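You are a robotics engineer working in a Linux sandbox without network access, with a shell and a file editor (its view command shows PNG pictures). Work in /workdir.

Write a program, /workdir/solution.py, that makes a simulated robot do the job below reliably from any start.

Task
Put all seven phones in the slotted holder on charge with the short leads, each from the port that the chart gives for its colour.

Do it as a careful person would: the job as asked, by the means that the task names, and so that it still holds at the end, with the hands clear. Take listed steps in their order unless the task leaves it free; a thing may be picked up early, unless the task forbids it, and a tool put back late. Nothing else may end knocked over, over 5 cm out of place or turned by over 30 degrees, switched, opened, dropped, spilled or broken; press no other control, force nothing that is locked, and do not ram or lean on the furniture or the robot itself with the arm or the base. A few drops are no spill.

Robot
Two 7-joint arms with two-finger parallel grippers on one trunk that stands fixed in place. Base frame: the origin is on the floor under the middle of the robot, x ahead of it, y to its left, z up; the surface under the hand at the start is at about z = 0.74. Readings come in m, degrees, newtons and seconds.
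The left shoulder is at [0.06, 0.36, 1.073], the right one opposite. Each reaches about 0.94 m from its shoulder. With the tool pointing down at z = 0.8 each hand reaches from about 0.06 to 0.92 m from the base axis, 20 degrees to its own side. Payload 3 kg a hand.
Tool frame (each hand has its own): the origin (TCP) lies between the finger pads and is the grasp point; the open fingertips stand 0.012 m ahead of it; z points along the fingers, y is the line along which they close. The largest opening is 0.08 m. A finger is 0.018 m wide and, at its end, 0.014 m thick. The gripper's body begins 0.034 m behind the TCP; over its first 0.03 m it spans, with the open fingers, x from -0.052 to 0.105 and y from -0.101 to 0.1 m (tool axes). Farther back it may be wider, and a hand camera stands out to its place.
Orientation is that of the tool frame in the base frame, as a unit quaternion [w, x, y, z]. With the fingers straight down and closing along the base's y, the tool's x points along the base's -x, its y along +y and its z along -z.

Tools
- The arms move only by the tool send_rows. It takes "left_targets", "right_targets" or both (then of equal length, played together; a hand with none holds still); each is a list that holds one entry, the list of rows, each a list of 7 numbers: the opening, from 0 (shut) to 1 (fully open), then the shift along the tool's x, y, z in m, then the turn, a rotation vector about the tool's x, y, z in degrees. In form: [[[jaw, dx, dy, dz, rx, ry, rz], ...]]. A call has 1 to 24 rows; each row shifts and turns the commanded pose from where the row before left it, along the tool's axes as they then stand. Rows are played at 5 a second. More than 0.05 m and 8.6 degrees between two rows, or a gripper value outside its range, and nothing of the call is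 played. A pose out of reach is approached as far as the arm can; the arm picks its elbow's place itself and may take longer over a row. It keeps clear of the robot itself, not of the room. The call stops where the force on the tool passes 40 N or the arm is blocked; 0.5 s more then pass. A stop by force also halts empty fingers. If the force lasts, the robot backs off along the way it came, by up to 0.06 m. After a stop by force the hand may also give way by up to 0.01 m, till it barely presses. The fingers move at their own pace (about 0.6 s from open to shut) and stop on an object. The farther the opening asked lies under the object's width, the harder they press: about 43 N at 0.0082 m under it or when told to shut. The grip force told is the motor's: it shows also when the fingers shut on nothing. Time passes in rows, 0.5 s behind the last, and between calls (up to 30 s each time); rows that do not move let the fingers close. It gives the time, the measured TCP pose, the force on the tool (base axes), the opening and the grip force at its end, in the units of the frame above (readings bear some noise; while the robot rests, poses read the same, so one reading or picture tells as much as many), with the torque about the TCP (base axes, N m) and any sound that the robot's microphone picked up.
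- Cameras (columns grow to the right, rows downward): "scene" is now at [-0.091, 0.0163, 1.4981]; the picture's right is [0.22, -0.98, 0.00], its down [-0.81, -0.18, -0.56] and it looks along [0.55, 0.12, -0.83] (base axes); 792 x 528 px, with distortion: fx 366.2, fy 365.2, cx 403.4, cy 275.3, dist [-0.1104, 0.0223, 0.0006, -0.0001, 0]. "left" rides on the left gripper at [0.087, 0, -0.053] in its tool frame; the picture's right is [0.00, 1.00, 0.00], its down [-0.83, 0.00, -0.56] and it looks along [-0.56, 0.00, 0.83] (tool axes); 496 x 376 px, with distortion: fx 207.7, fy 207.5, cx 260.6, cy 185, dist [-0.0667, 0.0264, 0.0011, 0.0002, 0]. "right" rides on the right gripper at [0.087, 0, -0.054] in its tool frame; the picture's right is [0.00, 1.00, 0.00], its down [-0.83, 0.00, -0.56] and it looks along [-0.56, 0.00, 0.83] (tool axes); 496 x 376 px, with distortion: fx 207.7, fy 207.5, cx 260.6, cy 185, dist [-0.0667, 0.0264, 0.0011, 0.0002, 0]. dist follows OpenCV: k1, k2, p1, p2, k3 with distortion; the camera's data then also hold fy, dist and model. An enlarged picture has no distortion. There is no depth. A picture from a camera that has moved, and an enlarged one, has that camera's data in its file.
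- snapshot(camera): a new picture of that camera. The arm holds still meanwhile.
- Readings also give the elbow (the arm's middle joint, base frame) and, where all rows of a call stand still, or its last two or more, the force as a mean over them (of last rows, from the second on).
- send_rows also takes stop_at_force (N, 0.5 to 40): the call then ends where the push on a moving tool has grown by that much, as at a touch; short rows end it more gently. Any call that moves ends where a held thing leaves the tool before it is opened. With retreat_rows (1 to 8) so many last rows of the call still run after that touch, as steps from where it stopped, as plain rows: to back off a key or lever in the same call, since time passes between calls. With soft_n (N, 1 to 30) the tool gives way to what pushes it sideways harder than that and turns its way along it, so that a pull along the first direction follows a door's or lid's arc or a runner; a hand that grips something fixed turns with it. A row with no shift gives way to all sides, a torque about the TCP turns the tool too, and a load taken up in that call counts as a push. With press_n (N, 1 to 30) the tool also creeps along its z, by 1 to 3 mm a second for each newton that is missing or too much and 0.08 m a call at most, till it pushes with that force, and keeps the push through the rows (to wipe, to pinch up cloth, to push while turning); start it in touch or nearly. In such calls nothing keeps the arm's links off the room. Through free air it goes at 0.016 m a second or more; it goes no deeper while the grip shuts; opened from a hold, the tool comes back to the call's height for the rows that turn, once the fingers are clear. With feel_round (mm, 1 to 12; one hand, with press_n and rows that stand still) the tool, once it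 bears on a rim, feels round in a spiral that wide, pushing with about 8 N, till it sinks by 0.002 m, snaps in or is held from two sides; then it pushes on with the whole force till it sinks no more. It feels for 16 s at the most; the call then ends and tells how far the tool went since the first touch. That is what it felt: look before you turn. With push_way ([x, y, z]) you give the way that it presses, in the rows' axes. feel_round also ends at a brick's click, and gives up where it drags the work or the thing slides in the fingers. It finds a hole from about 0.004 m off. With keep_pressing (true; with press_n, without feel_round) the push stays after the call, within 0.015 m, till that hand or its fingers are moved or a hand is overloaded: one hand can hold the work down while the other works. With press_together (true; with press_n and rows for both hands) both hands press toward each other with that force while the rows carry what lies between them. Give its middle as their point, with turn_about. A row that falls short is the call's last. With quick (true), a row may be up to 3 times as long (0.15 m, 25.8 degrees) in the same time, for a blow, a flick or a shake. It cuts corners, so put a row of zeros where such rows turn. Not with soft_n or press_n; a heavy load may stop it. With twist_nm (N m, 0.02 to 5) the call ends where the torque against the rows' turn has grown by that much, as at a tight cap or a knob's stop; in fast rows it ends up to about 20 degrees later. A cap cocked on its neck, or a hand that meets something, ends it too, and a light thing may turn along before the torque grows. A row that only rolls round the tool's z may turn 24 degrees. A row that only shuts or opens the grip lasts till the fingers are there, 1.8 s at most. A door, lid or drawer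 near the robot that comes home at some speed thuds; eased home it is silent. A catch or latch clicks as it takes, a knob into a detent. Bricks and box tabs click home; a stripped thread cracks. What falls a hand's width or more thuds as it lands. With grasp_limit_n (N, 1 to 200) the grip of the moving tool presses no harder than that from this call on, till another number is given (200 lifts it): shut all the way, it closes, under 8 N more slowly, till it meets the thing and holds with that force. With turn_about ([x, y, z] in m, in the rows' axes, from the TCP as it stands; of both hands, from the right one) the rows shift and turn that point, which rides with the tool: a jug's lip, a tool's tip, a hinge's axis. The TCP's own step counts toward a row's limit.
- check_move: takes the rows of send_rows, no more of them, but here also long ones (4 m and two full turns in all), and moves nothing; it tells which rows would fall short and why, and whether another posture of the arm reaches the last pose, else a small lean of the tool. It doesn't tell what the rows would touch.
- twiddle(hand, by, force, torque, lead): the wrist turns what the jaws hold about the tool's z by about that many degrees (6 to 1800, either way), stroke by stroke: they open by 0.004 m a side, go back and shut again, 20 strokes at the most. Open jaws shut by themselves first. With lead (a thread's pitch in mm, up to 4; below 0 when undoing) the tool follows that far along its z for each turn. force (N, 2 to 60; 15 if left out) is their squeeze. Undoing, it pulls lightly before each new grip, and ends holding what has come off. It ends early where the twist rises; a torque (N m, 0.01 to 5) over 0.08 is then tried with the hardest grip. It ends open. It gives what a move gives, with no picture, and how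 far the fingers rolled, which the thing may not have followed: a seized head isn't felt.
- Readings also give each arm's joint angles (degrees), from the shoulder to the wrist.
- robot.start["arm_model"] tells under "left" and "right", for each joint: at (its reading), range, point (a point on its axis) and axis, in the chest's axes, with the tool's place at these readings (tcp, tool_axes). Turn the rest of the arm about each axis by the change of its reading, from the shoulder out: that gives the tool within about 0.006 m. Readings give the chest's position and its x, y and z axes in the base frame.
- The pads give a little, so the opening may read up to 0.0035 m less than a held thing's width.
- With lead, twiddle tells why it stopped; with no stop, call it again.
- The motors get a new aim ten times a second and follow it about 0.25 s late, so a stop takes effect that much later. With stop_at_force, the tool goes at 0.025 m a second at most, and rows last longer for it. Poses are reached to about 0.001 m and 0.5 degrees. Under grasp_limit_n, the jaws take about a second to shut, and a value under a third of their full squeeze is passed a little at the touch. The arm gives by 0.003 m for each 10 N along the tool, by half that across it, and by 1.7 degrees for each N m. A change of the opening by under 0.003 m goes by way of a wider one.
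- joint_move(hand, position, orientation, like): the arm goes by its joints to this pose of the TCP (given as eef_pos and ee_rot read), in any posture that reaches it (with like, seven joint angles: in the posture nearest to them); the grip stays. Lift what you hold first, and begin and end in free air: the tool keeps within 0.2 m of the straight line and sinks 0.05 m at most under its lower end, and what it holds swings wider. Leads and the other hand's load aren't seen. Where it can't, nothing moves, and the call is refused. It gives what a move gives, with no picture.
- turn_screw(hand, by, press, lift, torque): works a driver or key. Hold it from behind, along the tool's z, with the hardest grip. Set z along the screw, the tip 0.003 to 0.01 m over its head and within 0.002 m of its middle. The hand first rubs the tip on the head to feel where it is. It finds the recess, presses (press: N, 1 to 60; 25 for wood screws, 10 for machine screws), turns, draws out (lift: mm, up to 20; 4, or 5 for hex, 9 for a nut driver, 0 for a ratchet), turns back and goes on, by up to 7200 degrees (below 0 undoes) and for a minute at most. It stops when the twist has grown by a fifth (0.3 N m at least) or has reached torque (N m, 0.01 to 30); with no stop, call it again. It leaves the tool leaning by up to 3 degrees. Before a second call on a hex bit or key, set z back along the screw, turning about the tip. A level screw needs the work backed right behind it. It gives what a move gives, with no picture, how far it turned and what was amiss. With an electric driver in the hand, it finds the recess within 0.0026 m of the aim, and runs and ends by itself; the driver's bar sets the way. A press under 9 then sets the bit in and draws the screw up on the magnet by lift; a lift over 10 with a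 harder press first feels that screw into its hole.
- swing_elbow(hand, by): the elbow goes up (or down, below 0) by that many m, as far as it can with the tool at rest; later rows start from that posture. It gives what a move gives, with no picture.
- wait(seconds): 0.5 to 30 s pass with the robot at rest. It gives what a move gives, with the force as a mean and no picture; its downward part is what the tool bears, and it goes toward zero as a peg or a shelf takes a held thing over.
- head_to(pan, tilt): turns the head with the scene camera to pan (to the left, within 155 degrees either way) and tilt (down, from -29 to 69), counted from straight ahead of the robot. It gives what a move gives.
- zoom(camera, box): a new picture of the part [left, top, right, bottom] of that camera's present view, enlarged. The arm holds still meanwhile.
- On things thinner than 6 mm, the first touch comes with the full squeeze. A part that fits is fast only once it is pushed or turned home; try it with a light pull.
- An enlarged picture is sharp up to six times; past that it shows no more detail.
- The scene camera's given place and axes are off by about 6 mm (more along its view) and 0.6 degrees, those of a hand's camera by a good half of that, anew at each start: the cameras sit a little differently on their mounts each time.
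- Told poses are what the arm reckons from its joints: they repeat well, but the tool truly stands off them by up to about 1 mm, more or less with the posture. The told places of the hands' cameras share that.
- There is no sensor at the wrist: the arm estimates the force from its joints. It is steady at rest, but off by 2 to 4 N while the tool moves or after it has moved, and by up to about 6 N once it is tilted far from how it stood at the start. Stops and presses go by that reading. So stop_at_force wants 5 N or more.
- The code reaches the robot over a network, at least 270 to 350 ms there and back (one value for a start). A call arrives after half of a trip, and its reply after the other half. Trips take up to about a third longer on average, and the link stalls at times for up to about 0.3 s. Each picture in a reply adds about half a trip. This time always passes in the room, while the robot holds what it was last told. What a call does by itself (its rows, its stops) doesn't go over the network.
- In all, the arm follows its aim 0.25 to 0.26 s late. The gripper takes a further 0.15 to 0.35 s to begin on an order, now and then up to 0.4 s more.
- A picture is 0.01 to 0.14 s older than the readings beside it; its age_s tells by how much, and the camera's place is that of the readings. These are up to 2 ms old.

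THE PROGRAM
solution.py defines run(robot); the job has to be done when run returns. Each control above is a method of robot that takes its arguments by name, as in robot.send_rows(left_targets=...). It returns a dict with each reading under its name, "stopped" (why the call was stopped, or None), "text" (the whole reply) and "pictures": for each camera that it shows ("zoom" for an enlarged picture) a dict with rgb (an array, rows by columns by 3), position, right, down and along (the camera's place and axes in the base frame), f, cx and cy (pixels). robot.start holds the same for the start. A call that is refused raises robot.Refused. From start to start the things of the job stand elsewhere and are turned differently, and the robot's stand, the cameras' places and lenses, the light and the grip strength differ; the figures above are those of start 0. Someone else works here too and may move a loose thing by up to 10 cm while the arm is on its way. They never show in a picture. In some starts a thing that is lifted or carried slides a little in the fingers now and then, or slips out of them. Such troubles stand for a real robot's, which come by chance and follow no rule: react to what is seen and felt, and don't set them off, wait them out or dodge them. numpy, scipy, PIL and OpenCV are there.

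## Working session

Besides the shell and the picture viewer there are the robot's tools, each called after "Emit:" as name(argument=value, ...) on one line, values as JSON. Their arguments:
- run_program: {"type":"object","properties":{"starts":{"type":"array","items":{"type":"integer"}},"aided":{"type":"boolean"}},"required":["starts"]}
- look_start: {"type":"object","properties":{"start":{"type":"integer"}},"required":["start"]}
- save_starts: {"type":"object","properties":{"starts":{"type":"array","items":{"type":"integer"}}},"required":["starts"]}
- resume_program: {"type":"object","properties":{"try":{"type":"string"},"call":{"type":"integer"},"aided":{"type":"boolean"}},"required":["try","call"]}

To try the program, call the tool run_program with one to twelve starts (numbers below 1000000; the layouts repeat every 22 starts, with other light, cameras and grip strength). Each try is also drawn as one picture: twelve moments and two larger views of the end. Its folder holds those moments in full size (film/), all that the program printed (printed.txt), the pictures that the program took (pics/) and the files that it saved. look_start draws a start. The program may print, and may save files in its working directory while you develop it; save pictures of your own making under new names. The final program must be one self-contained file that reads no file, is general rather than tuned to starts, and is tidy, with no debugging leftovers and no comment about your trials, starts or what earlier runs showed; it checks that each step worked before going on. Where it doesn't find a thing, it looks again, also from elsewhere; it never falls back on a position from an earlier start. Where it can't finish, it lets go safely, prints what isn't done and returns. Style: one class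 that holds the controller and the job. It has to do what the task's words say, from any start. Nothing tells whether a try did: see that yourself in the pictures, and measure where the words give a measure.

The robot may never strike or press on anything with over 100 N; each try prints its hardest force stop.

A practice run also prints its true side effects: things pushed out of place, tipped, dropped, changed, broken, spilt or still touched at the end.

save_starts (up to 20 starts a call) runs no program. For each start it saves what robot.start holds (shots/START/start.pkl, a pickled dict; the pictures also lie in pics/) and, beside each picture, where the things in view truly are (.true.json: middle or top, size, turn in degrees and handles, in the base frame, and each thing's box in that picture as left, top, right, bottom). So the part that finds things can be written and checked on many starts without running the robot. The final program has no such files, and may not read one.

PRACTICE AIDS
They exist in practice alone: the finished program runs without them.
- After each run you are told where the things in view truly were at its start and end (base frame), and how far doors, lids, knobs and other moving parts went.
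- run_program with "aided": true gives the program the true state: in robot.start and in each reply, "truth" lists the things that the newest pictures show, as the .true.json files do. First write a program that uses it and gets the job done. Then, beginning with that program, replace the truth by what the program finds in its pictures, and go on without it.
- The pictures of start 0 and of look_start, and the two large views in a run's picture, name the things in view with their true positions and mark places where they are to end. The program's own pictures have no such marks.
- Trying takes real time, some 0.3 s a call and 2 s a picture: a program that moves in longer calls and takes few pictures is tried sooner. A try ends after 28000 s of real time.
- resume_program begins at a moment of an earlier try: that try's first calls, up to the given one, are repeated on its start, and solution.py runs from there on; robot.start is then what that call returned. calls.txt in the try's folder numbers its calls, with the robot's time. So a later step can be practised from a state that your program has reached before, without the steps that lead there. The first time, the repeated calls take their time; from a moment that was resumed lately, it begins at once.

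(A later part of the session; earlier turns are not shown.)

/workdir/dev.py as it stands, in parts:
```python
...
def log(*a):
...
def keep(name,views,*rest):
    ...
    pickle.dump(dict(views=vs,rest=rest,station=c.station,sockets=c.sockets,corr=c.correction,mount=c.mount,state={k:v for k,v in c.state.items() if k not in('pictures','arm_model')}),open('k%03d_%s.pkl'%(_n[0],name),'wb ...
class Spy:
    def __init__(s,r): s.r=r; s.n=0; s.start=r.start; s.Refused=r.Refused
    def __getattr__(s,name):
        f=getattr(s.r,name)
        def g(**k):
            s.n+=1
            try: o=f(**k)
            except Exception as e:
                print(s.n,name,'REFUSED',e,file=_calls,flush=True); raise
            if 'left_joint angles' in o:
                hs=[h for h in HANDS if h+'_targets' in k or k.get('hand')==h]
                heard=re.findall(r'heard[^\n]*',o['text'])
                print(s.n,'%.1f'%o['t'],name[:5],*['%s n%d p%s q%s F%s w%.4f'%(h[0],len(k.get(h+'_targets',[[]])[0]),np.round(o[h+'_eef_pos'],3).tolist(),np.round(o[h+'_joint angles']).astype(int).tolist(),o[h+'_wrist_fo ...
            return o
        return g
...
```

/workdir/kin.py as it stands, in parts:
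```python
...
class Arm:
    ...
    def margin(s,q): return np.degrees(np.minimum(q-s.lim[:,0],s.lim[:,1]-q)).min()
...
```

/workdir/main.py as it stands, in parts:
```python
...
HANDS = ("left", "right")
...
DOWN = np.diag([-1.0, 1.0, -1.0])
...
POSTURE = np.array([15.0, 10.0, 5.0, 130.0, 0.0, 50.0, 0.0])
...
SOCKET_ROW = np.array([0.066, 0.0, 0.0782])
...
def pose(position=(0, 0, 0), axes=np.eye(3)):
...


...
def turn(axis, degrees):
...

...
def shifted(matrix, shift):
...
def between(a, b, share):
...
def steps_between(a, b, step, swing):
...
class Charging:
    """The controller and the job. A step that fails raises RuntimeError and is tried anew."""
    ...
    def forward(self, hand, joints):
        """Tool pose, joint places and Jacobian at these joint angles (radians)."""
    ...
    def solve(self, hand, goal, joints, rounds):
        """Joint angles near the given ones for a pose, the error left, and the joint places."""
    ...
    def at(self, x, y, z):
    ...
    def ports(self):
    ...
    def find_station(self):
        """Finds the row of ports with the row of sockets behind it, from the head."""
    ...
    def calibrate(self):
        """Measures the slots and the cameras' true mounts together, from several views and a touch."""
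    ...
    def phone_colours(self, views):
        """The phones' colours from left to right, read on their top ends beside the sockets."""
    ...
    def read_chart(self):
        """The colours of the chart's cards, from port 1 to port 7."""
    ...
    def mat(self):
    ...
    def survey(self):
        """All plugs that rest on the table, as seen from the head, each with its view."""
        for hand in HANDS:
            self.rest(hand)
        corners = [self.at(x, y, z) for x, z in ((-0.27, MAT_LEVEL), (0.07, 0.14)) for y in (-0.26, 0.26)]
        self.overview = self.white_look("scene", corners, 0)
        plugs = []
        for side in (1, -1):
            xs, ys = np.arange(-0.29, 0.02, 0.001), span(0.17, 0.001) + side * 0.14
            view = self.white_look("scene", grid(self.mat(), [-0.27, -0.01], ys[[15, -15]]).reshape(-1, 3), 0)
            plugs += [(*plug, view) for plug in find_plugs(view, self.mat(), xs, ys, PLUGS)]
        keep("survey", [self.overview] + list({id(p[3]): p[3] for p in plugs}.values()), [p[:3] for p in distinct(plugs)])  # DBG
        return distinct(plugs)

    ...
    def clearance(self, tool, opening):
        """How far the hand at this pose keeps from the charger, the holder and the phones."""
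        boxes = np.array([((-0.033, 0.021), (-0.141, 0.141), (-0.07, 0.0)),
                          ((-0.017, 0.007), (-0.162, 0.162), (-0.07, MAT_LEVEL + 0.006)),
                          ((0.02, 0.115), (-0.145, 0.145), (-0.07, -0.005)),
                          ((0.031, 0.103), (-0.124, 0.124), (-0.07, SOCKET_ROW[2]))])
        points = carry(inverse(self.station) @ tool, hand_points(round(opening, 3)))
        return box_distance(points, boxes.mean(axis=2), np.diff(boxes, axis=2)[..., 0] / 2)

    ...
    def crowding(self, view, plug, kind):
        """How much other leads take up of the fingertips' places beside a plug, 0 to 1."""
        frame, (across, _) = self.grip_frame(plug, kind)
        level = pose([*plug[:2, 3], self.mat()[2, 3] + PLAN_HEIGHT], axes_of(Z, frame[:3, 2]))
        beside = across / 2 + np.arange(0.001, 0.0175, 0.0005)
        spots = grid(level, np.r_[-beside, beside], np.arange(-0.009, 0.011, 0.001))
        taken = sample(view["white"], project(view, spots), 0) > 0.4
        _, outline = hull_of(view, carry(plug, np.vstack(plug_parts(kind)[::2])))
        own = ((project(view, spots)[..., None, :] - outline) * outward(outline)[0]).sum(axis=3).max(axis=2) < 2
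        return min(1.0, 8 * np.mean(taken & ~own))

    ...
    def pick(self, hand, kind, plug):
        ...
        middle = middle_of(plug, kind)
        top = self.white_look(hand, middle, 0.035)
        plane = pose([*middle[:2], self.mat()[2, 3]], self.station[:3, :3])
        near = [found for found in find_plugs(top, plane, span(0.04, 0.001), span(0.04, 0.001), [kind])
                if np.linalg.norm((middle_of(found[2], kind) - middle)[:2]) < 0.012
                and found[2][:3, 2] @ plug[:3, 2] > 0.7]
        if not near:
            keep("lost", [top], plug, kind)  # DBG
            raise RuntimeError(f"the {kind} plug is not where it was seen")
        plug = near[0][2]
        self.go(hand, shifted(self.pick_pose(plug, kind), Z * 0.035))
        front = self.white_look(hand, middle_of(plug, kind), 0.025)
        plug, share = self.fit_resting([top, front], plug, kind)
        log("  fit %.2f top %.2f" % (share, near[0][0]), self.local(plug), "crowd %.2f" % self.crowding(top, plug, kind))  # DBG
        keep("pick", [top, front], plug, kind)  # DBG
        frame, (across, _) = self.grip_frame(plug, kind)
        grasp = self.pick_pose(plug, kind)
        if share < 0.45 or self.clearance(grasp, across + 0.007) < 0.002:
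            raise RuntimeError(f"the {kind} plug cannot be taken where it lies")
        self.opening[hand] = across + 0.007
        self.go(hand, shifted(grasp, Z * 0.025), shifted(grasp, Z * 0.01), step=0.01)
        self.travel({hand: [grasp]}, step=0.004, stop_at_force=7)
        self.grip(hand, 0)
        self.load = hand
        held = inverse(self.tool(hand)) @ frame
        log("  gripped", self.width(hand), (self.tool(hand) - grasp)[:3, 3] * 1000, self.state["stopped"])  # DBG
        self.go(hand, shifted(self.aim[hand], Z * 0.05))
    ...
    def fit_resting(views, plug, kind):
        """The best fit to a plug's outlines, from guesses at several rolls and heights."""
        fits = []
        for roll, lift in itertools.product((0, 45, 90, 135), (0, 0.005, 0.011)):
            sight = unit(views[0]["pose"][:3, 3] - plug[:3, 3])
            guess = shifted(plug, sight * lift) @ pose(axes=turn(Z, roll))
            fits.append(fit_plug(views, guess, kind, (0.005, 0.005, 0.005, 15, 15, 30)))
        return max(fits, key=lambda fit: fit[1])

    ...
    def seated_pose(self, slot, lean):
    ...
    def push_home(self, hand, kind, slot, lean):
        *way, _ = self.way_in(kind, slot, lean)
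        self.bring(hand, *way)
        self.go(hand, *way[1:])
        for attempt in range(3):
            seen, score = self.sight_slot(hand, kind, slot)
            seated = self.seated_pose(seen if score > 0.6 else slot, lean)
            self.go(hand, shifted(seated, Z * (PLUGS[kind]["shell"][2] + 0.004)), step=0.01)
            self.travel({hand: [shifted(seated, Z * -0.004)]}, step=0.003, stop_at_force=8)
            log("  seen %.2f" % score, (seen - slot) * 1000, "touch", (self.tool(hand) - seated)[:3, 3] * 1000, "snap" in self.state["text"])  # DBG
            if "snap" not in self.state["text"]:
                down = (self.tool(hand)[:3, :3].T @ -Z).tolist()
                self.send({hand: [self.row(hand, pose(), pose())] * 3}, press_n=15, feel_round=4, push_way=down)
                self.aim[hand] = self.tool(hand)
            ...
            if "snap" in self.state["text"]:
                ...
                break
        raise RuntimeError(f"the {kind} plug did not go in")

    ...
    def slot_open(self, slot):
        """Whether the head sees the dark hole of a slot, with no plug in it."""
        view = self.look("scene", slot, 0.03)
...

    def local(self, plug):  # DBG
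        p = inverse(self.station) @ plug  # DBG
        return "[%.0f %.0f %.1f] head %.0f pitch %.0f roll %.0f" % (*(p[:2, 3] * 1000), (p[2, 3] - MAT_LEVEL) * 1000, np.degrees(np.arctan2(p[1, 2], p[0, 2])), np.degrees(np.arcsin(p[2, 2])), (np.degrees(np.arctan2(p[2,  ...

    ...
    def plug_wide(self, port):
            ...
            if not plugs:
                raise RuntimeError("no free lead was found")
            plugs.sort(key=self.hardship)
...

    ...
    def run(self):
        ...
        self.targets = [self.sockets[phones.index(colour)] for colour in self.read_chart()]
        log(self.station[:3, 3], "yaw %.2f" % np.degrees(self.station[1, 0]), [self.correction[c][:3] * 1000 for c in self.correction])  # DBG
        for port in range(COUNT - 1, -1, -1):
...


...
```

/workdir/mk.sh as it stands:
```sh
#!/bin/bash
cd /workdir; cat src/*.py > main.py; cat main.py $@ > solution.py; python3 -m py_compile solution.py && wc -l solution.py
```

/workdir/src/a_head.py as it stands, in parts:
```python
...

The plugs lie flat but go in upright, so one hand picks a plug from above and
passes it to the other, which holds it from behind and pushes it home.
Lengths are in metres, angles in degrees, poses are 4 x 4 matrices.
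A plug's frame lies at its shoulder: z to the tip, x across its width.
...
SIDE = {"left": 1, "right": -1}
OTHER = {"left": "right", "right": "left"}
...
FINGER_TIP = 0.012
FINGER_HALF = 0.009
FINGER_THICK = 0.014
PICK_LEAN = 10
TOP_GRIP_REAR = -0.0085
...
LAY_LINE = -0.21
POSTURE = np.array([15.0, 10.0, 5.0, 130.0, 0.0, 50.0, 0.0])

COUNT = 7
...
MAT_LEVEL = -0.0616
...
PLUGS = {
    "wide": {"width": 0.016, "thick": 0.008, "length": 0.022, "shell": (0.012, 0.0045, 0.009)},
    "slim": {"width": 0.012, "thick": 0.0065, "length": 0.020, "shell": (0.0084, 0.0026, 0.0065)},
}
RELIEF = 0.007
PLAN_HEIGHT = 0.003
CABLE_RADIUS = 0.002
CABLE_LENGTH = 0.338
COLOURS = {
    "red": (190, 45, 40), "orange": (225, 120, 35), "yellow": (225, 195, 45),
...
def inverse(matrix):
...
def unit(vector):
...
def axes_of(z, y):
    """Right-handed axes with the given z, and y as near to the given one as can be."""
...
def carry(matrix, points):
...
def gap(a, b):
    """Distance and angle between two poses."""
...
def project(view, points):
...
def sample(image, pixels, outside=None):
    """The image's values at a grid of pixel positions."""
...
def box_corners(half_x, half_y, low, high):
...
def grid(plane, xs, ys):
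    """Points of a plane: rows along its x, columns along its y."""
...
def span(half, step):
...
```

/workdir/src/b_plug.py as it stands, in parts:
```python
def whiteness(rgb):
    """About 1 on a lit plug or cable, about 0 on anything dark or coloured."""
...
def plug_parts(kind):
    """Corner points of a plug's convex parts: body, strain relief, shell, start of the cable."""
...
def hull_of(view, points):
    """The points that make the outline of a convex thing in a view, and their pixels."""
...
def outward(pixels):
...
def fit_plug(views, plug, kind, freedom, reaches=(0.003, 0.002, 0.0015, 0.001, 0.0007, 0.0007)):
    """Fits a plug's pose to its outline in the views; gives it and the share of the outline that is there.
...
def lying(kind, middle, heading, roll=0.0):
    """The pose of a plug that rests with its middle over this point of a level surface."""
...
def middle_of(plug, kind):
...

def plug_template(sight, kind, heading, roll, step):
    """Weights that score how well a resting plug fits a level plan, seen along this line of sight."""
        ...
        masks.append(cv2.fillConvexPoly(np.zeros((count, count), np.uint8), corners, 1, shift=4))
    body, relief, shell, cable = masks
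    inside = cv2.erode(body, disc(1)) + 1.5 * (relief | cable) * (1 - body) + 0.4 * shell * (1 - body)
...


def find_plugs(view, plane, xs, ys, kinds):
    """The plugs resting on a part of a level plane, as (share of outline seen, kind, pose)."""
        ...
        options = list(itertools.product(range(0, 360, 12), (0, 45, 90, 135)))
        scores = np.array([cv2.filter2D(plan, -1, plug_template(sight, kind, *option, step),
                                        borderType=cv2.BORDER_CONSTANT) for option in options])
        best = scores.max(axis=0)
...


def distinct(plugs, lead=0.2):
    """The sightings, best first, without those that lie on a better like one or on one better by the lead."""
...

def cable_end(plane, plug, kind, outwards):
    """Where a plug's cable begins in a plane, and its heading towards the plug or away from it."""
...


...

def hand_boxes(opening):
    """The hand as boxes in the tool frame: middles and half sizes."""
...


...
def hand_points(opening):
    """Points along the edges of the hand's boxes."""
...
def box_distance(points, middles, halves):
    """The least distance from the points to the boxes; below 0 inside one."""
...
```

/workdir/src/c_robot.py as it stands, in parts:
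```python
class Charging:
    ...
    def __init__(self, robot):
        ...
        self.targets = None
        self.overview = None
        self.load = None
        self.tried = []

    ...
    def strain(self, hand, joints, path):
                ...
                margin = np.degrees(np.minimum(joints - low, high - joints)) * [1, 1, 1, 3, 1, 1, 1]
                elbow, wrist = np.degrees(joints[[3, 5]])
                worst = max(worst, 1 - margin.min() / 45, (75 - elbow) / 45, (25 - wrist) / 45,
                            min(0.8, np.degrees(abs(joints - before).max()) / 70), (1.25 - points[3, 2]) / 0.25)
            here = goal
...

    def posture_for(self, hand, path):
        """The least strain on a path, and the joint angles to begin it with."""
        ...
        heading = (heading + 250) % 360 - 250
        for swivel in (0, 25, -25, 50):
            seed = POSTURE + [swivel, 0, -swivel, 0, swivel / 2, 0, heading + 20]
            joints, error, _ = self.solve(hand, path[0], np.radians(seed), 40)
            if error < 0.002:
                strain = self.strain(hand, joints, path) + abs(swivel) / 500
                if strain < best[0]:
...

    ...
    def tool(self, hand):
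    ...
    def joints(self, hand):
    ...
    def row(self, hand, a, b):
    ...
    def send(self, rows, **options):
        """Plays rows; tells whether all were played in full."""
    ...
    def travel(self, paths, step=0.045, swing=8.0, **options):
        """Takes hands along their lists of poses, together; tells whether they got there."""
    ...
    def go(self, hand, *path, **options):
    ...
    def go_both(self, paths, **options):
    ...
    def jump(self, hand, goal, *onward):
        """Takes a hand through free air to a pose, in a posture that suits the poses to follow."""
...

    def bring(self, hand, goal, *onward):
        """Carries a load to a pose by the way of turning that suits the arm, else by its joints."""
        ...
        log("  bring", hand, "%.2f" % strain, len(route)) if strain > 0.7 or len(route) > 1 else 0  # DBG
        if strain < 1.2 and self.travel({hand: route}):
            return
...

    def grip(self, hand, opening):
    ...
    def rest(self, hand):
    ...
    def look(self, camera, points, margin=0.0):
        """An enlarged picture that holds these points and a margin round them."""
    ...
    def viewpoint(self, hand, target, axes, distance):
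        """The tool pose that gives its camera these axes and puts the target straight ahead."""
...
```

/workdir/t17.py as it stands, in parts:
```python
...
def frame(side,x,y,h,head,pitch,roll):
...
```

View /workdir/viz/a.png

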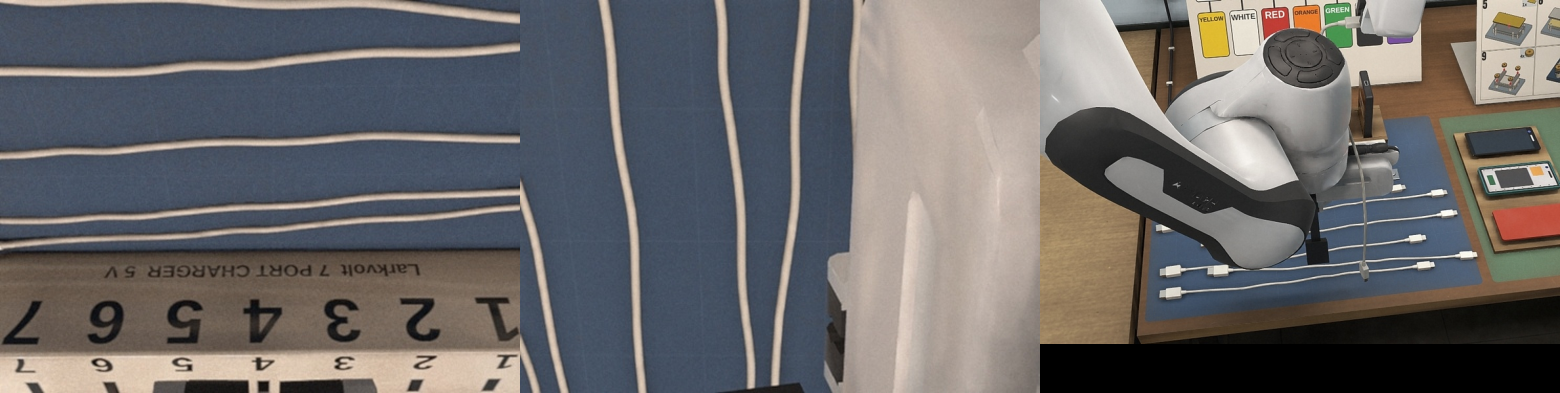

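```bash
cd /workdir; grep -h "FAR\|REFUSED" runs/013_*/moves.txt | cut -c1-220 | head -20; echo; grep -h snap runs/013_*/moves.txt | awk '{print $4,$6,$7,$8,$9,$10,$11,$12,$13,$14,$15}' | sort -u | awk 'NR%3==0' | head -40; python3 - <<'E'
from dv import *
c=Charging(R)
for h in HANDS:
    t,p,J=c.forward(h,np.radians([0,0,0,90,0,90,0])); print(h,t[:3,3],'\n',p, '\n', J[3:].T)
E
```

```text
130 227.8 send_ r n2 p[0.324, 0.273, 0.818] q[91, 51, -26, 85, 8, 57, 118] F[2.1, -0.8, -0.7] w0.0146  FAR
134 230.2 send_ r n1 p[0.324, 0.274, 0.818] q[91, 51, -26, 85, 8, 57, 118] F[1.8, -1.2, -0.7] w0.0146  FAR

l p[0.564, 0.103, 0.825] q[57, 28, -26, 135, 10, 3, 26]
l p[0.714, 0.016, 0.827] q[46, 47, -19, 95, 6, 22, 30]
l p[0.732, 0.004, 0.904] q[33, 43, -5, 82, -3, 44, 31]
l p[0.776, -0.15, 0.905] q[63, 74, -48, 56, 21, 30, 42]
l p[0.782, 0.003, 0.904] q[31, 53, -6, 66, -1, 50, 29]
r p[0.563, -0.049, 0.825] q[89, 46, -50, 123, 62, 20, -6]
r p[0.563, 0.039, 0.827] q[89, 49, -48, 114, 49, 23, 12]
r p[0.564, 0.001, 0.828] q[88, 46, -48, 119, 52, 20, 7]
r p[0.564, 0.065, 0.825] q[94, 56, -53, 109, 55, 29, 13]
r p[0.565, -0.16, 0.827] q[47, 24, -23, 140, 3, -1, 25]
r p[0.613, -0.149, 0.827] q[72, 40, -44, 124, 62, 15, -20]
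r p[0.631, 0.078, 0.899] q[38, 36, 0, 94, -12, 40, 47]
r p[0.632, -0.198, 0.904] q[-1, 18, 16, 126, -19, 25, 31]
r p[0.632, 0.104, 0.905] q[41, 39, -1, 88, -10, 44, 47]
r p[0.663, -0.072, 0.827] q[46, 38, -20, 113, 5, 13, 28]
r p[0.663, 0.004, 0.827] q[53, 43, -22, 104, 5, 19, 34]
r p[0.664, -0.035, 0.826] q[49, 40, -20, 109, 5, 16, 30]
r p[0.664, 0.003, 0.826] q[52, 43, -21, 104, 6, 19, 33]
r p[0.714, -0.035, 0.826] q[44, 46, -19, 97, 7, 21, 27]
r p[0.714, -0.098, 0.826] q[40, 42, -18, 105, 7, 16, 21]
r p[0.714, 0.003, 0.826] q[47, 49, -20, 92, 8, 24, 30]
r p[0.714, 0.016, 0.826] q[48, 50, -20, 90, 7, 25, 31]
r p[0.715, -0.049, 0.828] q[44, 45, -19, 99, 8, 20, 25]
left [0.6142 0.3603 1.2645] 
 [[0.0598 0.36   1.073 ]
 [0.0598 0.36   1.073 ]
 [0.0598 0.3601 1.389 ]
 [0.1422 0.3601 1.389 ]
 [0.5263 0.3602 1.4714]
 [0.5263 0.3602 1.4714]
 [0.6143 0.3602 1.3645]] 
 [[ 0.      0.     -1.    ]
 [-0.0004  1.      0.    ]
 [-0.0001  0.     -1.    ]
 [-0.0004  1.     -0.    ]
 [-1.     -0.0004  0.0001]
 [-0.0005  1.      0.0001]
 [ 0.0002 -0.      1.    ]]
right [ 0.6146 -0.3597  1.2645] 
 [[ 0.06   -0.36    1.073 ]
 [ 0.06   -0.36    1.073 ]
 [ 0.0601 -0.36    1.389 ]
 [ 0.1426 -0.3599  1.389 ]
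 [ 0.5266 -0.3598  1.4715]
 [ 0.5266 -0.3598  1.4715]
 [ 0.6146 -0.3597  1.3645]] 
 [[ 0.      0.      1.    ]
 [-0.0004  1.      0.    ]
 [-0.      0.      1.    ]
 [-0.0004  1.     -0.    ]
 [ 1.      0.0005  0.0001]
 [-0.0004  1.      0.    ]
 [ 0.0001 -0.     -1.    ]]
```

```bash
cd /workdir; cat > t22.py <<'E'
from dv import *
import sys
c=Charging(R)
def sim(hand,j,path):
    here=c.forward(hand,j)[0]; J=[j]; E=[]; marks=[]
    for goal in path:
        n=steps_between(here,goal,.04,8)
        for s in range(1,n+1):
            j,e,p=c.solve(hand,between(here,goal,s/n),j,8); J.append(j); E.append(p[3,2])
            if e>.004: return None
        here=goal; marks.append(len(J)-1)
    return np.degrees(J),min(E),marks
def score(hand,r):
    J,el,_=r; lo,hi=np.degrees(c.arm[hand]['range'].T); m=(np.minimum(J-lo,hi-J)*[1,1,1,3,1,1,1]).min()
    return min(m,(el-1.0)*200,J[:,3].min()-25,45-abs(np.diff(J,axis=0)).max())
def ax(side,phi,lean): return turn(Z,-side*phi)@turn(Y,-lean)@DOWN
def seeds(hand,T,phi):
    out=[]
    for sw in (-30,0,30,60,90):
        for q5 in (0,70,-70):
            j,e,_=c.solve(hand,T,np.radians(np.clip(POSTURE+[sw,0,-sw,0,q5,0,-q5*.5-phi+20],-160,130)),50)
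            if e<.002 and all(abs(j-o).max()>.15 for o in out): out.append(j)
    return out
if __name__=='__main__':
 for pg in map(float,sys.argv[1:]):
  print('phi',pg)
  for xy in ((0.568,0.115),(0.568,-0.115),(0.718,0.115),(0.718,-0.115)):
    c.station=pose([*xy,0.802]); c.sockets=c.ports()+SOCKET_ROW
    hand,side='right',-1; H=np.array([-.14,-.5*xy[1],.085])
    def P(p,phi,lean,back=0): return c.mat()@pose(p-turn(Z,-side*phi)@X*back,ax(side,phi,lean))
    V=[P(H+Z*.1,pg+d,28,.07) for d in (-35,35)]
    G=P(H,pg,45); pre=P(H+Z*.02,pg,45,.04)
    S0=seeds(hand,V[0],pg-35)
    o=[]
    for s in (c.ports()[0],c.ports()[6],c.sockets[0],c.sockets[6]):
        S=c.seated_pose(s,45); hov=shifted(S,[-.08,0,.07])
        high=P(np.array([H[0],H[1]+side*.09,.37]),pg,0); fol=c.mat()@pose([-.07,s[1]-xy[1]+side*.19,.22],ax(side,45,10))
        for path in ([V[1],pre,G,high,fol,hov,S],[V[1],pre,G,fol,hov,S]):
            rs=[r for r in (sim(hand,j,path) for j in S0) if r]
            if not rs: o.append('  -'); continue
            r=max(rs,key=lambda r:score(hand,r)); o.append('%3d'%score(hand,r)); best=r
        o.append('|')
    print(xy,*o,*[best[0][m].round().astype(int).tolist() for m in (0,best[2][2],-1)])
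E
time python3 t22.py 30 60 90
```

```text
phi 30.0
(0.568, 0.115)   -   - |   -   - |   -   - |   -   2 | [147, 57, -82, 138, 55, 36, 32] [113, 49, -54, 123, 159, 10, -106] [74, 36, -48, 116, -62, 2, 103]
(0.568, -0.115)   -   - |   -   - |   -   - |   -   - | [147, 57, -82, 138, 55, 36, 32] [113, 49, -54, 123, 159, 10, -106] [74, 36, -48, 116, -62, 2, 103]
(0.718, 0.115)   3   3 |   3  16 |   -   - |   3  16 | [118, 55, -73, 121, 54, 33, 22] [81, 49, -38, 103, 143, 7, -108] [68, 62, -48, 88, 44, 10, 12]
(0.718, -0.115)  -2  10 |  -2  10 |  -2  10 |  -2  10 | [119, 44, -75, 137, 56, 22, 9] [73, 38, -39, 119, 151, 17, -128] [42, 44, -26, 98, 94, -3, -65]
phi 60.0
(0.568, 0.115)   3  13 |   3  16 |   4  16 |   4  16 | [147, 42, -81, 146, 75, 20, -20] [106, 39, -53, 132, 141, 33, -123] [95, 55, -56, 116, 66, 4, -2]
(0.568, -0.115)   2   7 |   -   7 |   5   7 |  -4   7 | [157, 46, -94, 160, 91, 26, -40] [106, 32, -62, 147, 138, 43, -133] [89, 49, -67, 128, 128, 16, -77]
(0.718, 0.115)  10  10 |  26  28 |   -   - |  27  28 | [100, 28, -54, 131, 52, 11, -19] [56, 37, -16, 109, 120, 22, -127] [69, 63, -49, 88, 45, 10, 11]
(0.718, -0.115)  25  26 |  11  27 |  25  27 |  22  32 | [109, 24, -68, 140, 75, 12, -49] [70, 36, -42, 124, 121, 40, -128] [62, 56, -53, 101, 103, 14, -58]
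phi 90.0
(0.568, 0.115)  23  24 |  13  22 |  24  24 |  13  22 | [141, 27, -85, 147, 89, 23, -74] [94, 35, -50, 132, 114, 52, -134] [98, 60, -61, 114, 76, 9, -7]
(0.568, -0.115)  20  20 |   5   0 |  29  27 |  10   3 | [30, -10, 17, 161, 78, 7, -84] [21, 17, 12, 142, 98, 34, -150] [26, 22, -3, 141, 32, -29, -11]
(0.718, 0.115)  15  15 |  30  30 |   -   - |  33  33 | [60, 16, -20, 130, 56, 13, -65] [38, 37, -4, 108, 84, 38, -127] [67, 60, -46, 89, 37, 9, 16]
(0.718, -0.115)  31  30 |  22  32 |  32  32 |  33  36 | [100, 22, -72, 137, 80, 31, -90] [63, 40, -43, 119, 96, 62, -136] [66, 61, -59, 101, 106, 19, -55]
real	0m18.820s
user	0m18.903s
sys	0m0.027s
```

```bash
cd /workdir; cp -r src src_old2; python3 - <<'E'
import re
def sub(f,a,b):
    s=open(f).read(); assert s.count(a)==1,(f,a,s.count(a)); open(f,'w').write(s.replace(a,b))
def cut(f,a,b,new=''):
    s=open(f).read(); i=s.index(a); j=s.index(b,i); open(f,'w').write(s[:i]+new+s[j:])
f='src/a_head.py'
cut(f,'The plugs lie flat','Lengths are','''The plugs lie flat but go in upright. So one hand lifts a lead by one end, the
other takes the plug that hangs below, and then they change roles. Both plugs
are then held by their flats from behind and are pushed home one after the other.
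''')
cut(f,'PICK_LEAN =','POSTURE =','''LEAN = 45
GRIP_FRONT = -0.0102
TABLE_HEIGHT = 0.74
''')
sub(f,'CABLE_LENGTH = 0.338\n','')
sub(f,'''RELIEF = 0.007''','''OTHER_END = {"wide": "slim", "slim": "wide"}
RELIEF = 0.007''')
f='src/b_plug.py'
cut(f,'def plug_template','    body, relief','''def plug_template(sight, plug, kind, step):
    """Weights that score how well a plug near the origin fits the x-y plane, seen along this line of sight."""
    count = 2 * int(0.03 / step) + 1
    masks = []
    for part in plug_parts(kind):
        points = carry(plug, part)
        flat = points[:, :2] - np.outer(points[:, 2], sight[:2] / sight[2])
        corners = cv2.convexHull(np.round((flat[:, ::-1] / step + count // 2) * 16).astype(np.int32))
        masks.append(cv2.fillConvexPoly(np.zeros((count, count), np.uint8), corners, 1, shift=4))
''')
sub(f,'''        scores = np.array([cv2.filter2D(plan, -1, plug_template(sight, kind, *option, step),
                                        borderType=cv2.BORDER_CONSTANT) for option in options])''','''        templates = (plug_template(sight, lying(kind, -Z * PLAN_HEIGHT, *option), kind, step) for option in options)
        scores = np.array([cv2.filter2D(plan, -1, template, borderType=cv2.BORDER_CONSTANT) for template in templates])''')
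cut(f,'def cable_end','def hand_boxes','''def find_hanging(views, guess, kind, reach, step=0.001):
    """The plug that hangs tip down with its middle near a point: its pose and the share of its outline seen."""
    cells = np.stack(np.meshgrid(*[span(reach, 2 * step)] * 3), axis=-1).reshape(len(span(reach, 2 * step)), -1, 3)
    options = [pose(-Z * PLUGS[kind]["length"] / 2, turn(Z, yaw) @ DOWN) for yaw in range(0, 180, 30)]
    sides, scores = span(2 * reach + 0.03, step), 0
    for view in views:
        sight = view["pose"][:3, 3] - guess
        plane = pose(guess, axes_of(sight, Z))
        plan = np.clip((sample(view["white"], project(view, grid(plane, sides, sides)), 0) - 0.16) / 0.16, 0, 1)
        local = cells @ plane[:3, :3]
        places = (local[..., 1::-1] / (1 - local[..., 2:] / np.linalg.norm(sight)) - sides[0]) / step
        templates = (plug_template(Z, pose(axes=plane[:3, :3].T) @ option, kind, step) for option in options)
        scores += np.array([sample(cv2.filter2D(plan, -1, template), places) for template in templates])
    cells, scores, fits = cells.reshape(-1, 3), scores.reshape(len(options), -1), []
    for _ in range(5):
        option, cell = np.unravel_index(scores.argmax(), scores.shape)
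        fits.append(fit_plug(views, shifted(options[option], guess + cells[cell]), kind, (0.004,) * 3 + (6, 6, 25)))
        scores[:, np.linalg.norm(cells - cells[cell], axis=1) < 0.005] = 0
    return max(fits, key=lambda fit: fit[1])


def rear_grip():
    """Tool pose in a plug's frame for a grip on its flats from behind, the hand leaning to its -x side."""
    axes = axes_of(turn(Y, LEAN) @ Z, -Y)
    corner = GRIP_FRONT - FINGER_HALF * np.sin(np.radians(LEAN))
    return pose(Z * corner - axes[:, 2] * FINGER_TIP, axes)


''')
f='src/c_robot.py'
sub(f,'''        self.overview = None
        self.load = None
''','''        self.held = {}
        self.seated = set()
''')
sub(f,'''                elbow, wrist = np.degrees(joints[[3, 5]])
                worst = max(worst, 1 - margin.min() / 45, (75 - elbow) / 45, (25 - wrist) / 45,
                            min(0.8, np.degrees(abs(joints - before).max()) / 70), (1.25 - points[3, 2]) / 0.25)''','''                worst = max(worst, 1 - margin.min() / 45, (75 - np.degrees(joints[3])) / 45,
                            min(0.9, np.degrees(abs(joints - before).max()) / 45), (1.25 - points[3, 2]) / 0.25)''')
sub(f,'''        for swivel in (0, 25, -25, 50):
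            seed = POSTURE + [swivel, 0, -swivel, 0, swivel / 2, 0, heading + 20]''','''        for swivel in (0, 25, -25, 50, 75, 100):
            seed = POSTURE + [swivel, 0, -0.7 * swivel, 0, swivel / 2, 0, heading + 20]''')
sub(f,'abs(swivel) / 500','abs(swivel) / 800')
E
cat > src/e_leads.py <<'E'
    # Picking a lead from the mat

    def mat(self):
        return self.station @ pose(Z * MAT_LEVEL)

    def white_look(self, camera, points, margin):
        view = self.look(camera, points, margin)
        view["white"] = whiteness(view["rgb"])
        if camera != "scene":
            middles, halves = hand_boxes(self.width(camera))
            view["covers"] = [carry(self.tool(camera), middle + box_corners(*half[:2], -half[2], half[2]))
                              for middle, half in zip(middles[5:], halves[5:] + 0.001)]
        return view

    def survey(self):
        """All plugs that rest on the table, as seen from the head, each with its view."""
        for hand in HANDS:
            self.rest(hand)
        plugs = []
        for side in (1, -1):
            xs, ys = np.arange(-0.29, 0.02, 0.001), span(0.17, 0.001) + side * 0.14
            view = self.white_look("scene", grid(self.mat(), [-0.27, -0.01], ys[[15, -15]]).reshape(-1, 3), 0)
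            plugs += [(*plug, view) for plug in find_plugs(view, self.mat(), xs, ys, PLUGS)]
        keep("survey", [self.wide_look()] + list({id(p[3]): p[3] for p in plugs}.values()), [p[:3] for p in distinct(plugs)])  # DBG
        return [found for found in distinct(plugs, 0) if found[0] > 0.55]

    def clearance(self, tool, opening):
        """How far the hand at this pose keeps from the charger, the holder and the phones."""
        boxes = np.array([((-0.033, 0.021), (-0.141, 0.141), (-0.07, 0.0)),
                          ((-0.017, 0.007), (-0.162, 0.162), (-0.07, MAT_LEVEL + 0.006)),
                          ((0.02, 0.115), (-0.145, 0.145), (-0.07, -0.005)),
                          ((0.031, 0.103), (-0.124, 0.124), (-0.07, SOCKET_ROW[2]))])
        points = carry(inverse(self.station) @ tool, hand_points(round(opening, 3)))
        return box_distance(points, boxes.mean(axis=2), np.diff(boxes, axis=2)[..., 0] / 2)

    @staticmethod
    def section(plug, kind):
        """The width and the height of a resting plug."""
        return abs(axes_of(plug[:3, 2], Z)[:, :2].T @ plug[:3, :2]) @ [PLUGS[kind]["width"], PLUGS[kind]["thick"]]

    def crowding(self, view, plug, kind):
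        """How much other leads take up of the fingertips' places beside a plug, 0 to 1."""
        level = pose([*middle_of(plug, kind)[:2], self.mat()[2, 3] + PLAN_HEIGHT], axes_of(Z, plug[:3, 2]))
        beside = self.section(plug, kind)[0] / 2 + np.arange(0.001, 0.0175, 0.0005)
        spots = project(view, grid(level, np.r_[-beside, beside], span(0.01, 0.001)))
        _, outline = hull_of(view, carry(plug, np.vstack(plug_parts(kind)[::2])))
        own = ((spots[..., None, :] - outline) * outward(outline)[0]).sum(axis=3).max(axis=2) < 2
        return min(1.0, 8 * np.mean((sample(view["white"], spots, 0) > 0.4) & ~own))

    def pick_pose(self, plug, kind, way):
        """A grip from above, the camera over the plug's tip (way 1) or over its cable (way -1)."""
        middle = middle_of(plug, kind)
        low = max(middle[2] - self.section(plug, kind)[1] / 2, self.mat()[2, 3] + 0.001)
        return pose([*middle[:2], low + FINGER_TIP], axes_of(-Z, np.cross(plug[:3, 2] * way, Z)))

    def pick_path(self, hand, plug, kind, way):
        """From a look straight down on a plug to the grip and up again."""
        axes = axes_of(Z, plug[:3, 2] * way) @ turn(X, -12) @ axes_of(-Z, -Y)
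        grasp = self.pick_pose(plug, kind, way)
        return [self.viewpoint(hand, middle_of(plug, kind), axes, 0.17), grasp, shifted(grasp, Z * 0.12)]

    def hardship(self, found):
        """How hard a sighted plug is to pick up, whichever hand does it."""
        share, kind, plug, view = found
        failures = sum(gap(plug, other)[0] < 0.01 for other in self.tried)
        x = carry(inverse(self.station), plug[:3, 3])[0]
        return 0.8 * self.crowding(view, plug, kind) + 5 * max(0, 0.85 - share) + 0.5 * failures + 2 * x

    def choose_pick(self, port):
        """The hand, the plug and the path with which the next lead is best begun."""
        shares = {(hand, kind): self.share_cost(port, hand, kind) for hand in HANDS for kind in PLUGS}
        options = [(self.hardship(found) + shares[hand, found[1]], hand, *found[1:3])
                   for found in self.survey() for hand in HANDS]
        best = (np.inf,)
        for cost, hand, kind, plug in sorted(options, key=lambda option: option[0]):
            for way in (1, -1) if cost + 0.4 < best[0] else ():
                path = self.pick_path(hand, plug, kind, way)
                if self.clearance(path[1], 0.026) < 0.005:
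                    continue
                for hold in self.hold_poses(hand, inverse(path[1]) @ plug):
                    strain = self.posture_for(hand, path + [hold])[0]
                    if strain < 1 and cost + max(strain, 0.4) < best[0]:
                        best = (cost + max(strain, 0.4), hand, kind, plug, way, path + [hold])
        if len(best) == 1:
            raise RuntimeError("no free lead was found")
        log("choose %.2f" % best[0], {k[0][0] + k[1][0]: round(v, 2) for k, v in shares.items()})  # DBG
        return best[1:]

    def pick(self, hand, kind, plug, way, path):
        """Picks up the plug that was seen at this pose."""
        self.tried.append(plug)
        log("pick", hand, kind, self.local(plug), "way", way)  # DBG
        self.jump(hand, *path)
        if not 0.045 < self.opening[hand] < 0.055:
            self.grip(hand, 0.05)
        middle = middle_of(plug, kind)
        top = self.white_look(hand, middle, 0.035)
        plane = pose([*middle[:2], self.mat()[2, 3]], self.station[:3, :3])
        near = [found for found in find_plugs(top, plane, span(0.04, 0.001), span(0.04, 0.001), [kind])
                if np.linalg.norm((middle_of(found[2], kind) - middle)[:2]) < 0.012
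                and found[2][:3, 2] @ plug[:3, 2] > 0.7]
        if not near:
            keep("lost", [top], plug, kind)  # DBG
            raise RuntimeError(f"the {kind} plug is not where it was seen")
        plug = near[0][2]
        self.go(hand, shifted(self.pick_pose(plug, kind, way), Z * 0.035))
        plug, share = self.fit_resting([top, self.white_look(hand, middle_of(plug, kind), 0.025)], plug, kind)
        log("  fit %.2f top %.2f" % (share, near[0][0]), self.local(plug), "crowd %.2f" % self.crowding(top, plug, kind))  # DBG
        keep("pick", [top], plug, kind)  # DBG
        grasp, opening = self.pick_pose(plug, kind, way), self.section(plug, kind)[0] + 0.007
        if share < 0.45 or self.clearance(grasp, opening) < 0.002:
            raise RuntimeError(f"the {kind} plug cannot be taken where it lies")
        self.opening[hand] = opening
        self.go(hand, shifted(grasp, Z * 0.025), shifted(grasp, Z * 0.01), step=0.01)
        self.travel({hand: [grasp]}, step=0.004, stop_at_force=7)
        self.grip(hand, 0)
        log("  gripped", self.width(hand), (self.tool(hand) - grasp)[:3, 3] * 1000, self.state["stopped"])  # DBG
        across = Y if self.width(hand) > PLUGS[kind]["thick"] + 0.002 else Z
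        plug = pose(carry(inverse(self.tool(hand)), plug[:3, 3]), axes_of(X * way, np.cross(X, across)))
        self.held[hand] = {"kind": kind, "plug": plug, "ready": False}
        self.go(hand, shifted(self.aim[hand], Z * 0.12), step=0.03)
        self.check_grips()

    @staticmethod
    def fit_resting(views, plug, kind):
        """The best fit to a plug's outlines, from guesses at several rolls and heights."""
        fits = []
        for roll, lift in itertools.product((0, 45, 90, 135), (0, 0.005, 0.011)):
            sight = unit(views[0]["pose"][:3, 3] - plug[:3, 3])
            guess = shifted(plug, sight * lift) @ pose(axes=turn(Z, roll))
            fits.append(fit_plug(views, guess, kind, (0.005, 0.005, 0.005, 15, 15, 30)))
        return max(fits, key=lambda fit: fit[1])

    def holding(self, hand):
        """Whether the opening of the fingers fits the plug that they should hold."""
        size = PLUGS[self.held[hand]["kind"]]
        most = size["thick"] + 0.0005 if self.held[hand]["ready"] else np.hypot(size["width"], size["thick"])
        return size["thick"] - 0.0016 < self.width(hand) < most

    def check_grips(self):
        for hand, load in self.held.items():
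            if not self.holding(hand):
                raise RuntimeError(f"the {load['kind']} plug is not in the fingers ({self.width(hand)} m)")

    # Taking a plug that hangs

    def spot(self):
        """The point in front of the charger where a plug is hung for the other hand."""
        return carry(self.mat(), [-0.135, -0.7 * self.station[1, 3], 0.065])

    def stance(self, hand, point, heading, lean, back=0.0, up=0.0):
        """A tool pose that stands off a point. Heading 0 faces the phones, 90 faces the other hand."""
        facing = self.station[:3, :3] @ turn(Z, -SIDE[hand] * heading)
        return pose(point + facing @ [-back, 0, up], facing @ turn(Y, -lean) @ DOWN)

    def hold_poses(self, hand, plug):
        """Upright tool poses that hang the far end of a lead at the spot, its flats to the phones and away.

        The held plug is given in the tool's frame.
        """
        plug = pose(axes=DOWN) @ plug
        out, rise = unit(-plug[:3, 2] * [1, 1, 0]), -plug[2, 2]
        bend = turn(np.cross(Z, out), 90 + np.degrees(np.arcsin(rise)))
        width = bend @ plug[:3, 0]
        end = plug[:3, 3] + out * (0.075 + 0.04 * rise) - Z * (0.33 - 0.065 * rise)
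        yaw = 90 - np.degrees(np.arctan2(width[1], width[0]))
        spins = [self.station[:3, :3] @ turn(Z, yaw + half) for half in (0, 180)]
        return [pose(self.spot() - spin @ end, spin @ DOWN) for spin in spins if (spin @ X)[1] * SIDE[hand] < 0.5]

    def hang(self, hand):
        """Lifts the held lead until its far end hangs at the spot."""
        holds = self.hold_poses(hand, self.held[hand]["plug"])
        hold = min(holds, key=lambda hold: self.strain(hand, self.joints(hand), [hold]))
        self.bring(hand, hold, step=0.035)
        self.check_grips()

    def taking_path(self, hand, point):
        """Poses that lead up to a hanging plug: from the side, two looks at it, and the grip."""
        return [self.stance(hand, point, 75, 30, 0.2, 0.13), self.stance(hand, point, 55, 30, 0.07, 0.11),
                self.stance(hand, point, 100, 35, 0.06, 0.11), self.stance(hand, point, 90, LEAN, 0.008, 0.015)]

    def take_hanging(self, hand, port):
        """Takes the plug that hangs from the other hand by its flats, ready to be plugged in."""
        holder = OTHER[hand]
        kind = OTHER_END[self.held[holder]["kind"]]
        path = self.taking_path(hand, self.spot())
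        onward = self.onward(hand, kind, port, not self.held[holder]["ready"])
        self.opening[hand] = 0.036
        if self.strain(hand, self.joints(hand), path + onward) > 0.6 or gap(self.aim[hand], path[0])[0] > 0.1:
            self.jump(hand, *path, *onward)
        self.go(hand, path[1])
        for _ in range(4):
            self.check_grips()
            views = [self.white_look(camera, self.spot(), 0.065) for camera in ("scene", hand)]
            plug, share = find_hanging(views, self.spot(), kind, 0.05)
            middle = middle_of(plug, kind)
            width = self.station[:3, :3].T @ plug[:3, 0]
            twist = (np.degrees(np.arctan2(width[1], width[0])) % 180) - 90
            log("  hang", hand, kind, "%.2f" % share, (middle - self.spot()) * 1000, "twist %.0f" % twist)  # DBG
            keep("hang", views, plug, kind, self.spot())  # DBG
            if share < 0.4:
                self.state = self.robot.wait(seconds=2)
            elif abs(twist) > 20 or np.linalg.norm(middle - self.spot()) > 0.025:
                self.go(holder, pose(self.spot(), turn(Z, -twist)) @ pose(-middle) @ self.aim[holder], step=0.02)
                self.state = self.robot.wait(seconds=4)
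            else:
                break
        else:
            raise RuntimeError(f"the hanging {kind} plug was not found")
        views = [self.white_look(hand, middle, 0.03)]
        self.go(hand, self.taking_path(hand, middle)[2])
        views.append(self.white_look(hand, middle, 0.03))
        plug, share = fit_plug(views, plug, kind, (0.005,) * 3 + (6, 6, 25))
        if plug[1, 0] * SIDE[hand] > 0:
            plug = plug @ pose(axes=turn(Z, 180))
        log("  close %.2f" % share, (middle_of(plug, kind) - middle) * 1000, "tilt", np.degrees(plug[:2, 2]), "twist %.0f" % np.degrees(np.arcsin(plug[0, 0])))  # DBG
        keep("close", views + [self.look("scene", middle, 0.03)], plug, kind, middle)  # DBG
        truth(self, middle_of(plug, kind))  # DBG
        if share < 0.5:
            raise RuntimeError(f"the hanging {kind} plug could not be measured")
        grasp = plug @ rear_grip()
        self.go(hand, shifted(grasp, -plug[:3, 0] * 0.035 + Z * 0.01))
        self.go(hand, grasp, step=0.012)
        self.grip(hand, 0)
        log("  taken", self.width(hand))  # DBG
        keep("taken", [self.look(hand, middle, 0.025), self.wide_look()])  # DBG
        self.held[hand] = {"kind": kind, "plug": inverse(rear_grip()), "ready": True}
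        self.check_grips()

    def side_by_side(self, hand):
        return self.stance(hand, self.spot(), 90, 20, 0.1, 0.15)

    def turn_over(self, hand):
        """Turns the lead upside down between the hands; this hand lets its end hang."""
        holder = OTHER[hand]
        low = self.stance(hand, self.spot(), 90, LEAN, 0.02, 0.04)
        hold, = self.hold_poses(holder, self.held[holder]["plug"])
        self.go_both({hand: [self.side_by_side(hand), low], holder: [self.side_by_side(holder), hold]}, step=0.035)
        keep("over", [self.wide_look()])  # DBG
        if not self.holding(holder):
            raise RuntimeError(f"the {self.held[holder]['kind']} plug slipped out")
        del self.held[hand]
        self.grip(hand, 0.036)
        self.go(hand, shifted(low @ pose(-Z * 0.04), Y * 0.04 * SIDE[hand]), self.taking_path(hand, self.spot())[0])

    # Plugging in

    def slot(self, port, kind):
        return self.ports()[port] if kind == "wide" else self.targets[port]

    def way_in(self, port, kind):
        """Tool poses that bring a plug from the front into its slot."""
        seated = pose(self.slot(port, kind), self.station[:3, :3] @ axes_of(-Z, -Y)) @ rear_grip()
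        shifts = {"wide": ([-0.08, 0, 0.06], [-0.02, 0, 0.026], [0, 0, 0.018]),
                  "slim": ([-0.13, 0, 0.08], [-0.02, 0, 0.035], [0, 0, 0.016])}[kind]
        return [shifted(seated, self.station[:3, :3] @ shift) for shift in shifts] + [seated]

    def escort(self, hand, port):
        """Where a hand holds the wide plug while the other one plugs in the slim one."""
        return self.stance(hand, self.targets[port] + self.station[:3, :3] @ [-0.11, 0, 0.1], 90, 20, 0.19)

    def onward(self, hand, kind, port, holding_up):
        """The poses that a hand goes through with a plug that it has taken hanging."""
        hold = self.hold_poses(hand, inverse(rear_grip())) if holding_up else []
        escort = [self.escort(hand, port)] if kind == "wide" else []
        return hold + [self.side_by_side(hand)] + escort + self.way_in(port, kind)[::3]

    def share_cost(self, port, hand, kind):
        """How awkward it is if this hand has this plug of a lead; crossed ends would twist it."""
        strains = [self.posture_for(taker, self.taking_path(taker, self.spot())
                                    + self.onward(taker, end, port, taker != hand))[0]
                   for taker, end in ((hand, kind), (OTHER[hand], OTHER_END[kind]))]
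        crossed = (self.slot(port, kind) - self.slot(port, OTHER_END[kind]))[1] * SIDE[hand] < 0
        return 2 * max(*strains, 0.6) + 0.25 * crossed

    def push_home(self, hand, port):
        """Pushes the held plug into its slot until it snaps in, and lets go of it."""
        kind = self.held[hand]["kind"]
        far, near, above, seated = self.way_in(port, kind)
        self.go(hand, near, above, step=0.03)
        for _ in range(2):
            self.check_grips()
            keep("hover", [self.look(hand, self.slot(port, kind) + Z * 0.012, 0.025), self.wide_look()], self.slot(port, kind))  # DBG
            self.go(hand, shifted(seated, Z * (PLUGS[kind]["shell"][2] + 0.004)), step=0.01)
            self.travel({hand: [shifted(seated, Z * -0.004)]}, step=0.003, stop_at_force=8)
            log("  touch", hand, kind, (self.tool(hand) - seated)[:3, 3] * 1000, "snap" in self.state["text"])  # DBG
            if "snap" not in self.state["text"]:
                down = (self.tool(hand)[:3, :3].T @ -Z).tolist()
                self.send({hand: [self.row(hand, pose(), pose())] * 3}, press_n=15, feel_round=4, push_way=down)
                self.aim[hand] = self.tool(hand)
                log("  felt", (self.tool(hand) - seated)[:3, 3] * 1000, "snap" in self.state["text"], (self.state["stopped"] or "")[30:110])  # DBG
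            if "snap" in self.state["text"]:
                self.seated.add((port, kind))
                del self.held[hand]
                self.grip(hand, 0.016)
                self.go(hand, self.aim[hand] @ pose(-Z * 0.04), shifted(far, Z * 0.07))
                return
            self.go(hand, above, step=0.01)
        self.held[hand]["ready"] = False
        self.go(hand, near, far)
        raise RuntimeError(f"the {kind} plug did not go in")

    def plug_in(self, port):
        """Plugs in both ends of the lead that the two hands hold."""
        first, second = sorted(HANDS, key=lambda hand: self.held[hand]["kind"])
        self.go_both({first: [self.side_by_side(first), self.way_in(port, "slim")[0]],
                      second: [self.side_by_side(second), self.escort(second, port)]}, step=0.035)
        self.push_home(first, port)
        self.go(first, shifted(self.aim[first], [0, 0.2 * SIDE[first], 0.03]))
        self.rest(first)
        self.go(second, self.way_in(port, "wide")[0], step=0.035)
        self.push_home(second, port)

    def slot_open(self, slot):
        """Whether the head sees the dark hole of a slot, with no plug in it."""
        view = self.look("scene", slot, 0.03)
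        grey = view["rgb"].mean(axis=2, dtype=np.float32)
        hole = sample(grey, project(view, grid(pose(slot, self.station[:3, :3]), span(0.003, 0.0005), span(0.001, 0.0005))))
        return np.percentile(hole, 30) < 0.3 * np.percentile(grey, 90)

    def local(self, plug):  # DBG
        p = inverse(self.station) @ plug  # DBG
        return "[%.0f %.0f %.1f] head %.0f pitch %.0f roll %.0f" % (*(p[:2, 3] * 1000), (p[2, 3] - MAT_LEVEL) * 1000, np.degrees(np.arctan2(p[1, 2], p[0, 2])), np.degrees(np.arcsin(p[2, 2])), (np.degrees(np.arctan2(p[2, 0], p[2, 1])) + 90) % 180 - 90)  # DBG

    def wide_look(self):  # DBG
        return self.look("scene", [self.at(x, y, z) for x, z in ((-0.27, -0.06), (0.07, 0.2)) for y in (-0.25, 0.25)])  # DBG

    # The job

    def connect(self, port):
        log("PORT", port + 1)  # DBG
        hand, *choice = self.choose_pick(port)
        self.pick(hand, *choice)
        self.hang(hand)
        self.take_hanging(OTHER[hand], port)
        self.turn_over(hand)
        self.take_hanging(hand, port)
        self.plug_in(port)

    def run(self):
        for hand in HANDS:
            self.rest(hand)
        self.find_station()
        phones = self.phone_colours(self.calibrate())
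        self.targets = [self.sockets[phones.index(colour)] for colour in self.read_chart()]
        log(self.station[:3, 3], "yaw %.2f" % np.degrees(self.station[1, 0]))  # DBG
        try:
            for port in range(COUNT - 1, -1, -1):
                self.connect(port)
        except RuntimeError as trouble:
            log("TROUBLE", trouble)  # DBG
        keep("end", [self.wide_look()] + [self.look(h, self.tool(h)[:3, 3], 0.05) for h in HANDS])  # DBG
E
python3 - <<'E'
def sub(f,a,b):
    s=open(f).read(); assert s.count(a)==1,(f,a,s.count(a)); open(f,'w').write(s.replace(a,b))
f='/workdir/src/c_robot.py'
sub(f,'def bring(self, hand, goal, *onward):','def bring(self, hand, goal, *onward, **options):')
sub(f,'self.travel({hand: route}):','self.travel({hand: route}, **options):')
f='/workdir/dev.py'
sub(f,'class Spy:','''_truth=[None]
def truth(c,p):
    if _truth[0] is None: return
    T=[t for t in _truth[0] if 'plug' in str(t.get('name',''))]
    if T:
        key=[k for k in T[0] if k in('middle','top','position')][0]
        t=min(T,key=lambda t:np.linalg.norm(np.array(t[key])-p)); log('  truth',(np.array(t[key])-p)*1000,{k:v for k,v in t.items() if k not in('box',)})
class Spy:''')
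sub(f,"            if 'left_joint angles' in o:","            if o.get('truth'): _truth[0]=o['truth']\n            if 'left_joint angles' in o:")
E
./mk.sh dev.py; head -c 900 shots/0/pics/*scene.true.json; ls shots/0 shots/0/pics
```

```text
1262 solution.py
{"time_s": 0.0, "things": [{"name": "short lead", "centre": [0.355, 0.024, 0.742], "corners": [[0.348, 0.193, 0.744], [0.363, -0.145, 0.743], [0.363, -0.145, 0.743], [0.348, 0.193, 0.744]], "top_z": 0.744, "box": [372, 293, 511, 315]}, {"name": "wide plug", "centre": [0.347, 0.21, 0.744], "size": [0.008, 0.016, 0.038], "yaw": 91.0, "tilt": 90, "foot_top_z": [0.74, 0.748], "box": [356, 288, 373, 296]}, {"name": "slim plug", "centre": [0.363, -0.16, 0.743], "size": [0.007, 0.012, 0.034], "yaw": 94.0, "tilt": 90, "foot_top_z": [0.74, 0.747], "box": [510, 311, 524, 317]}, {"name": "short lead", "centre": [0.384, 0.09, 0.742], "corners": [[0.377, -0.079, 0.743], [0.377, -0.079, 0.743], [0.392, 0.259, 0.744], [0.392, 0.259, 0.744]], "top_z": 0.744, "box": [351, 273, 483, 304]}, {"name": "wide plug", "centre": [0.393, 0.276, 0.744], "size": [0.008, 0.016, 0.038], "yaw": 86.0, "tilt": 90, "foot_shots/0:
pics
start.pkl

shots/0/pics:
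000_left.json
000_left.png
000_left.true.json
000_right.json
000_right.png
000_right.true.json
000_scene.json
000_scene.png
000_scene.true.json
```

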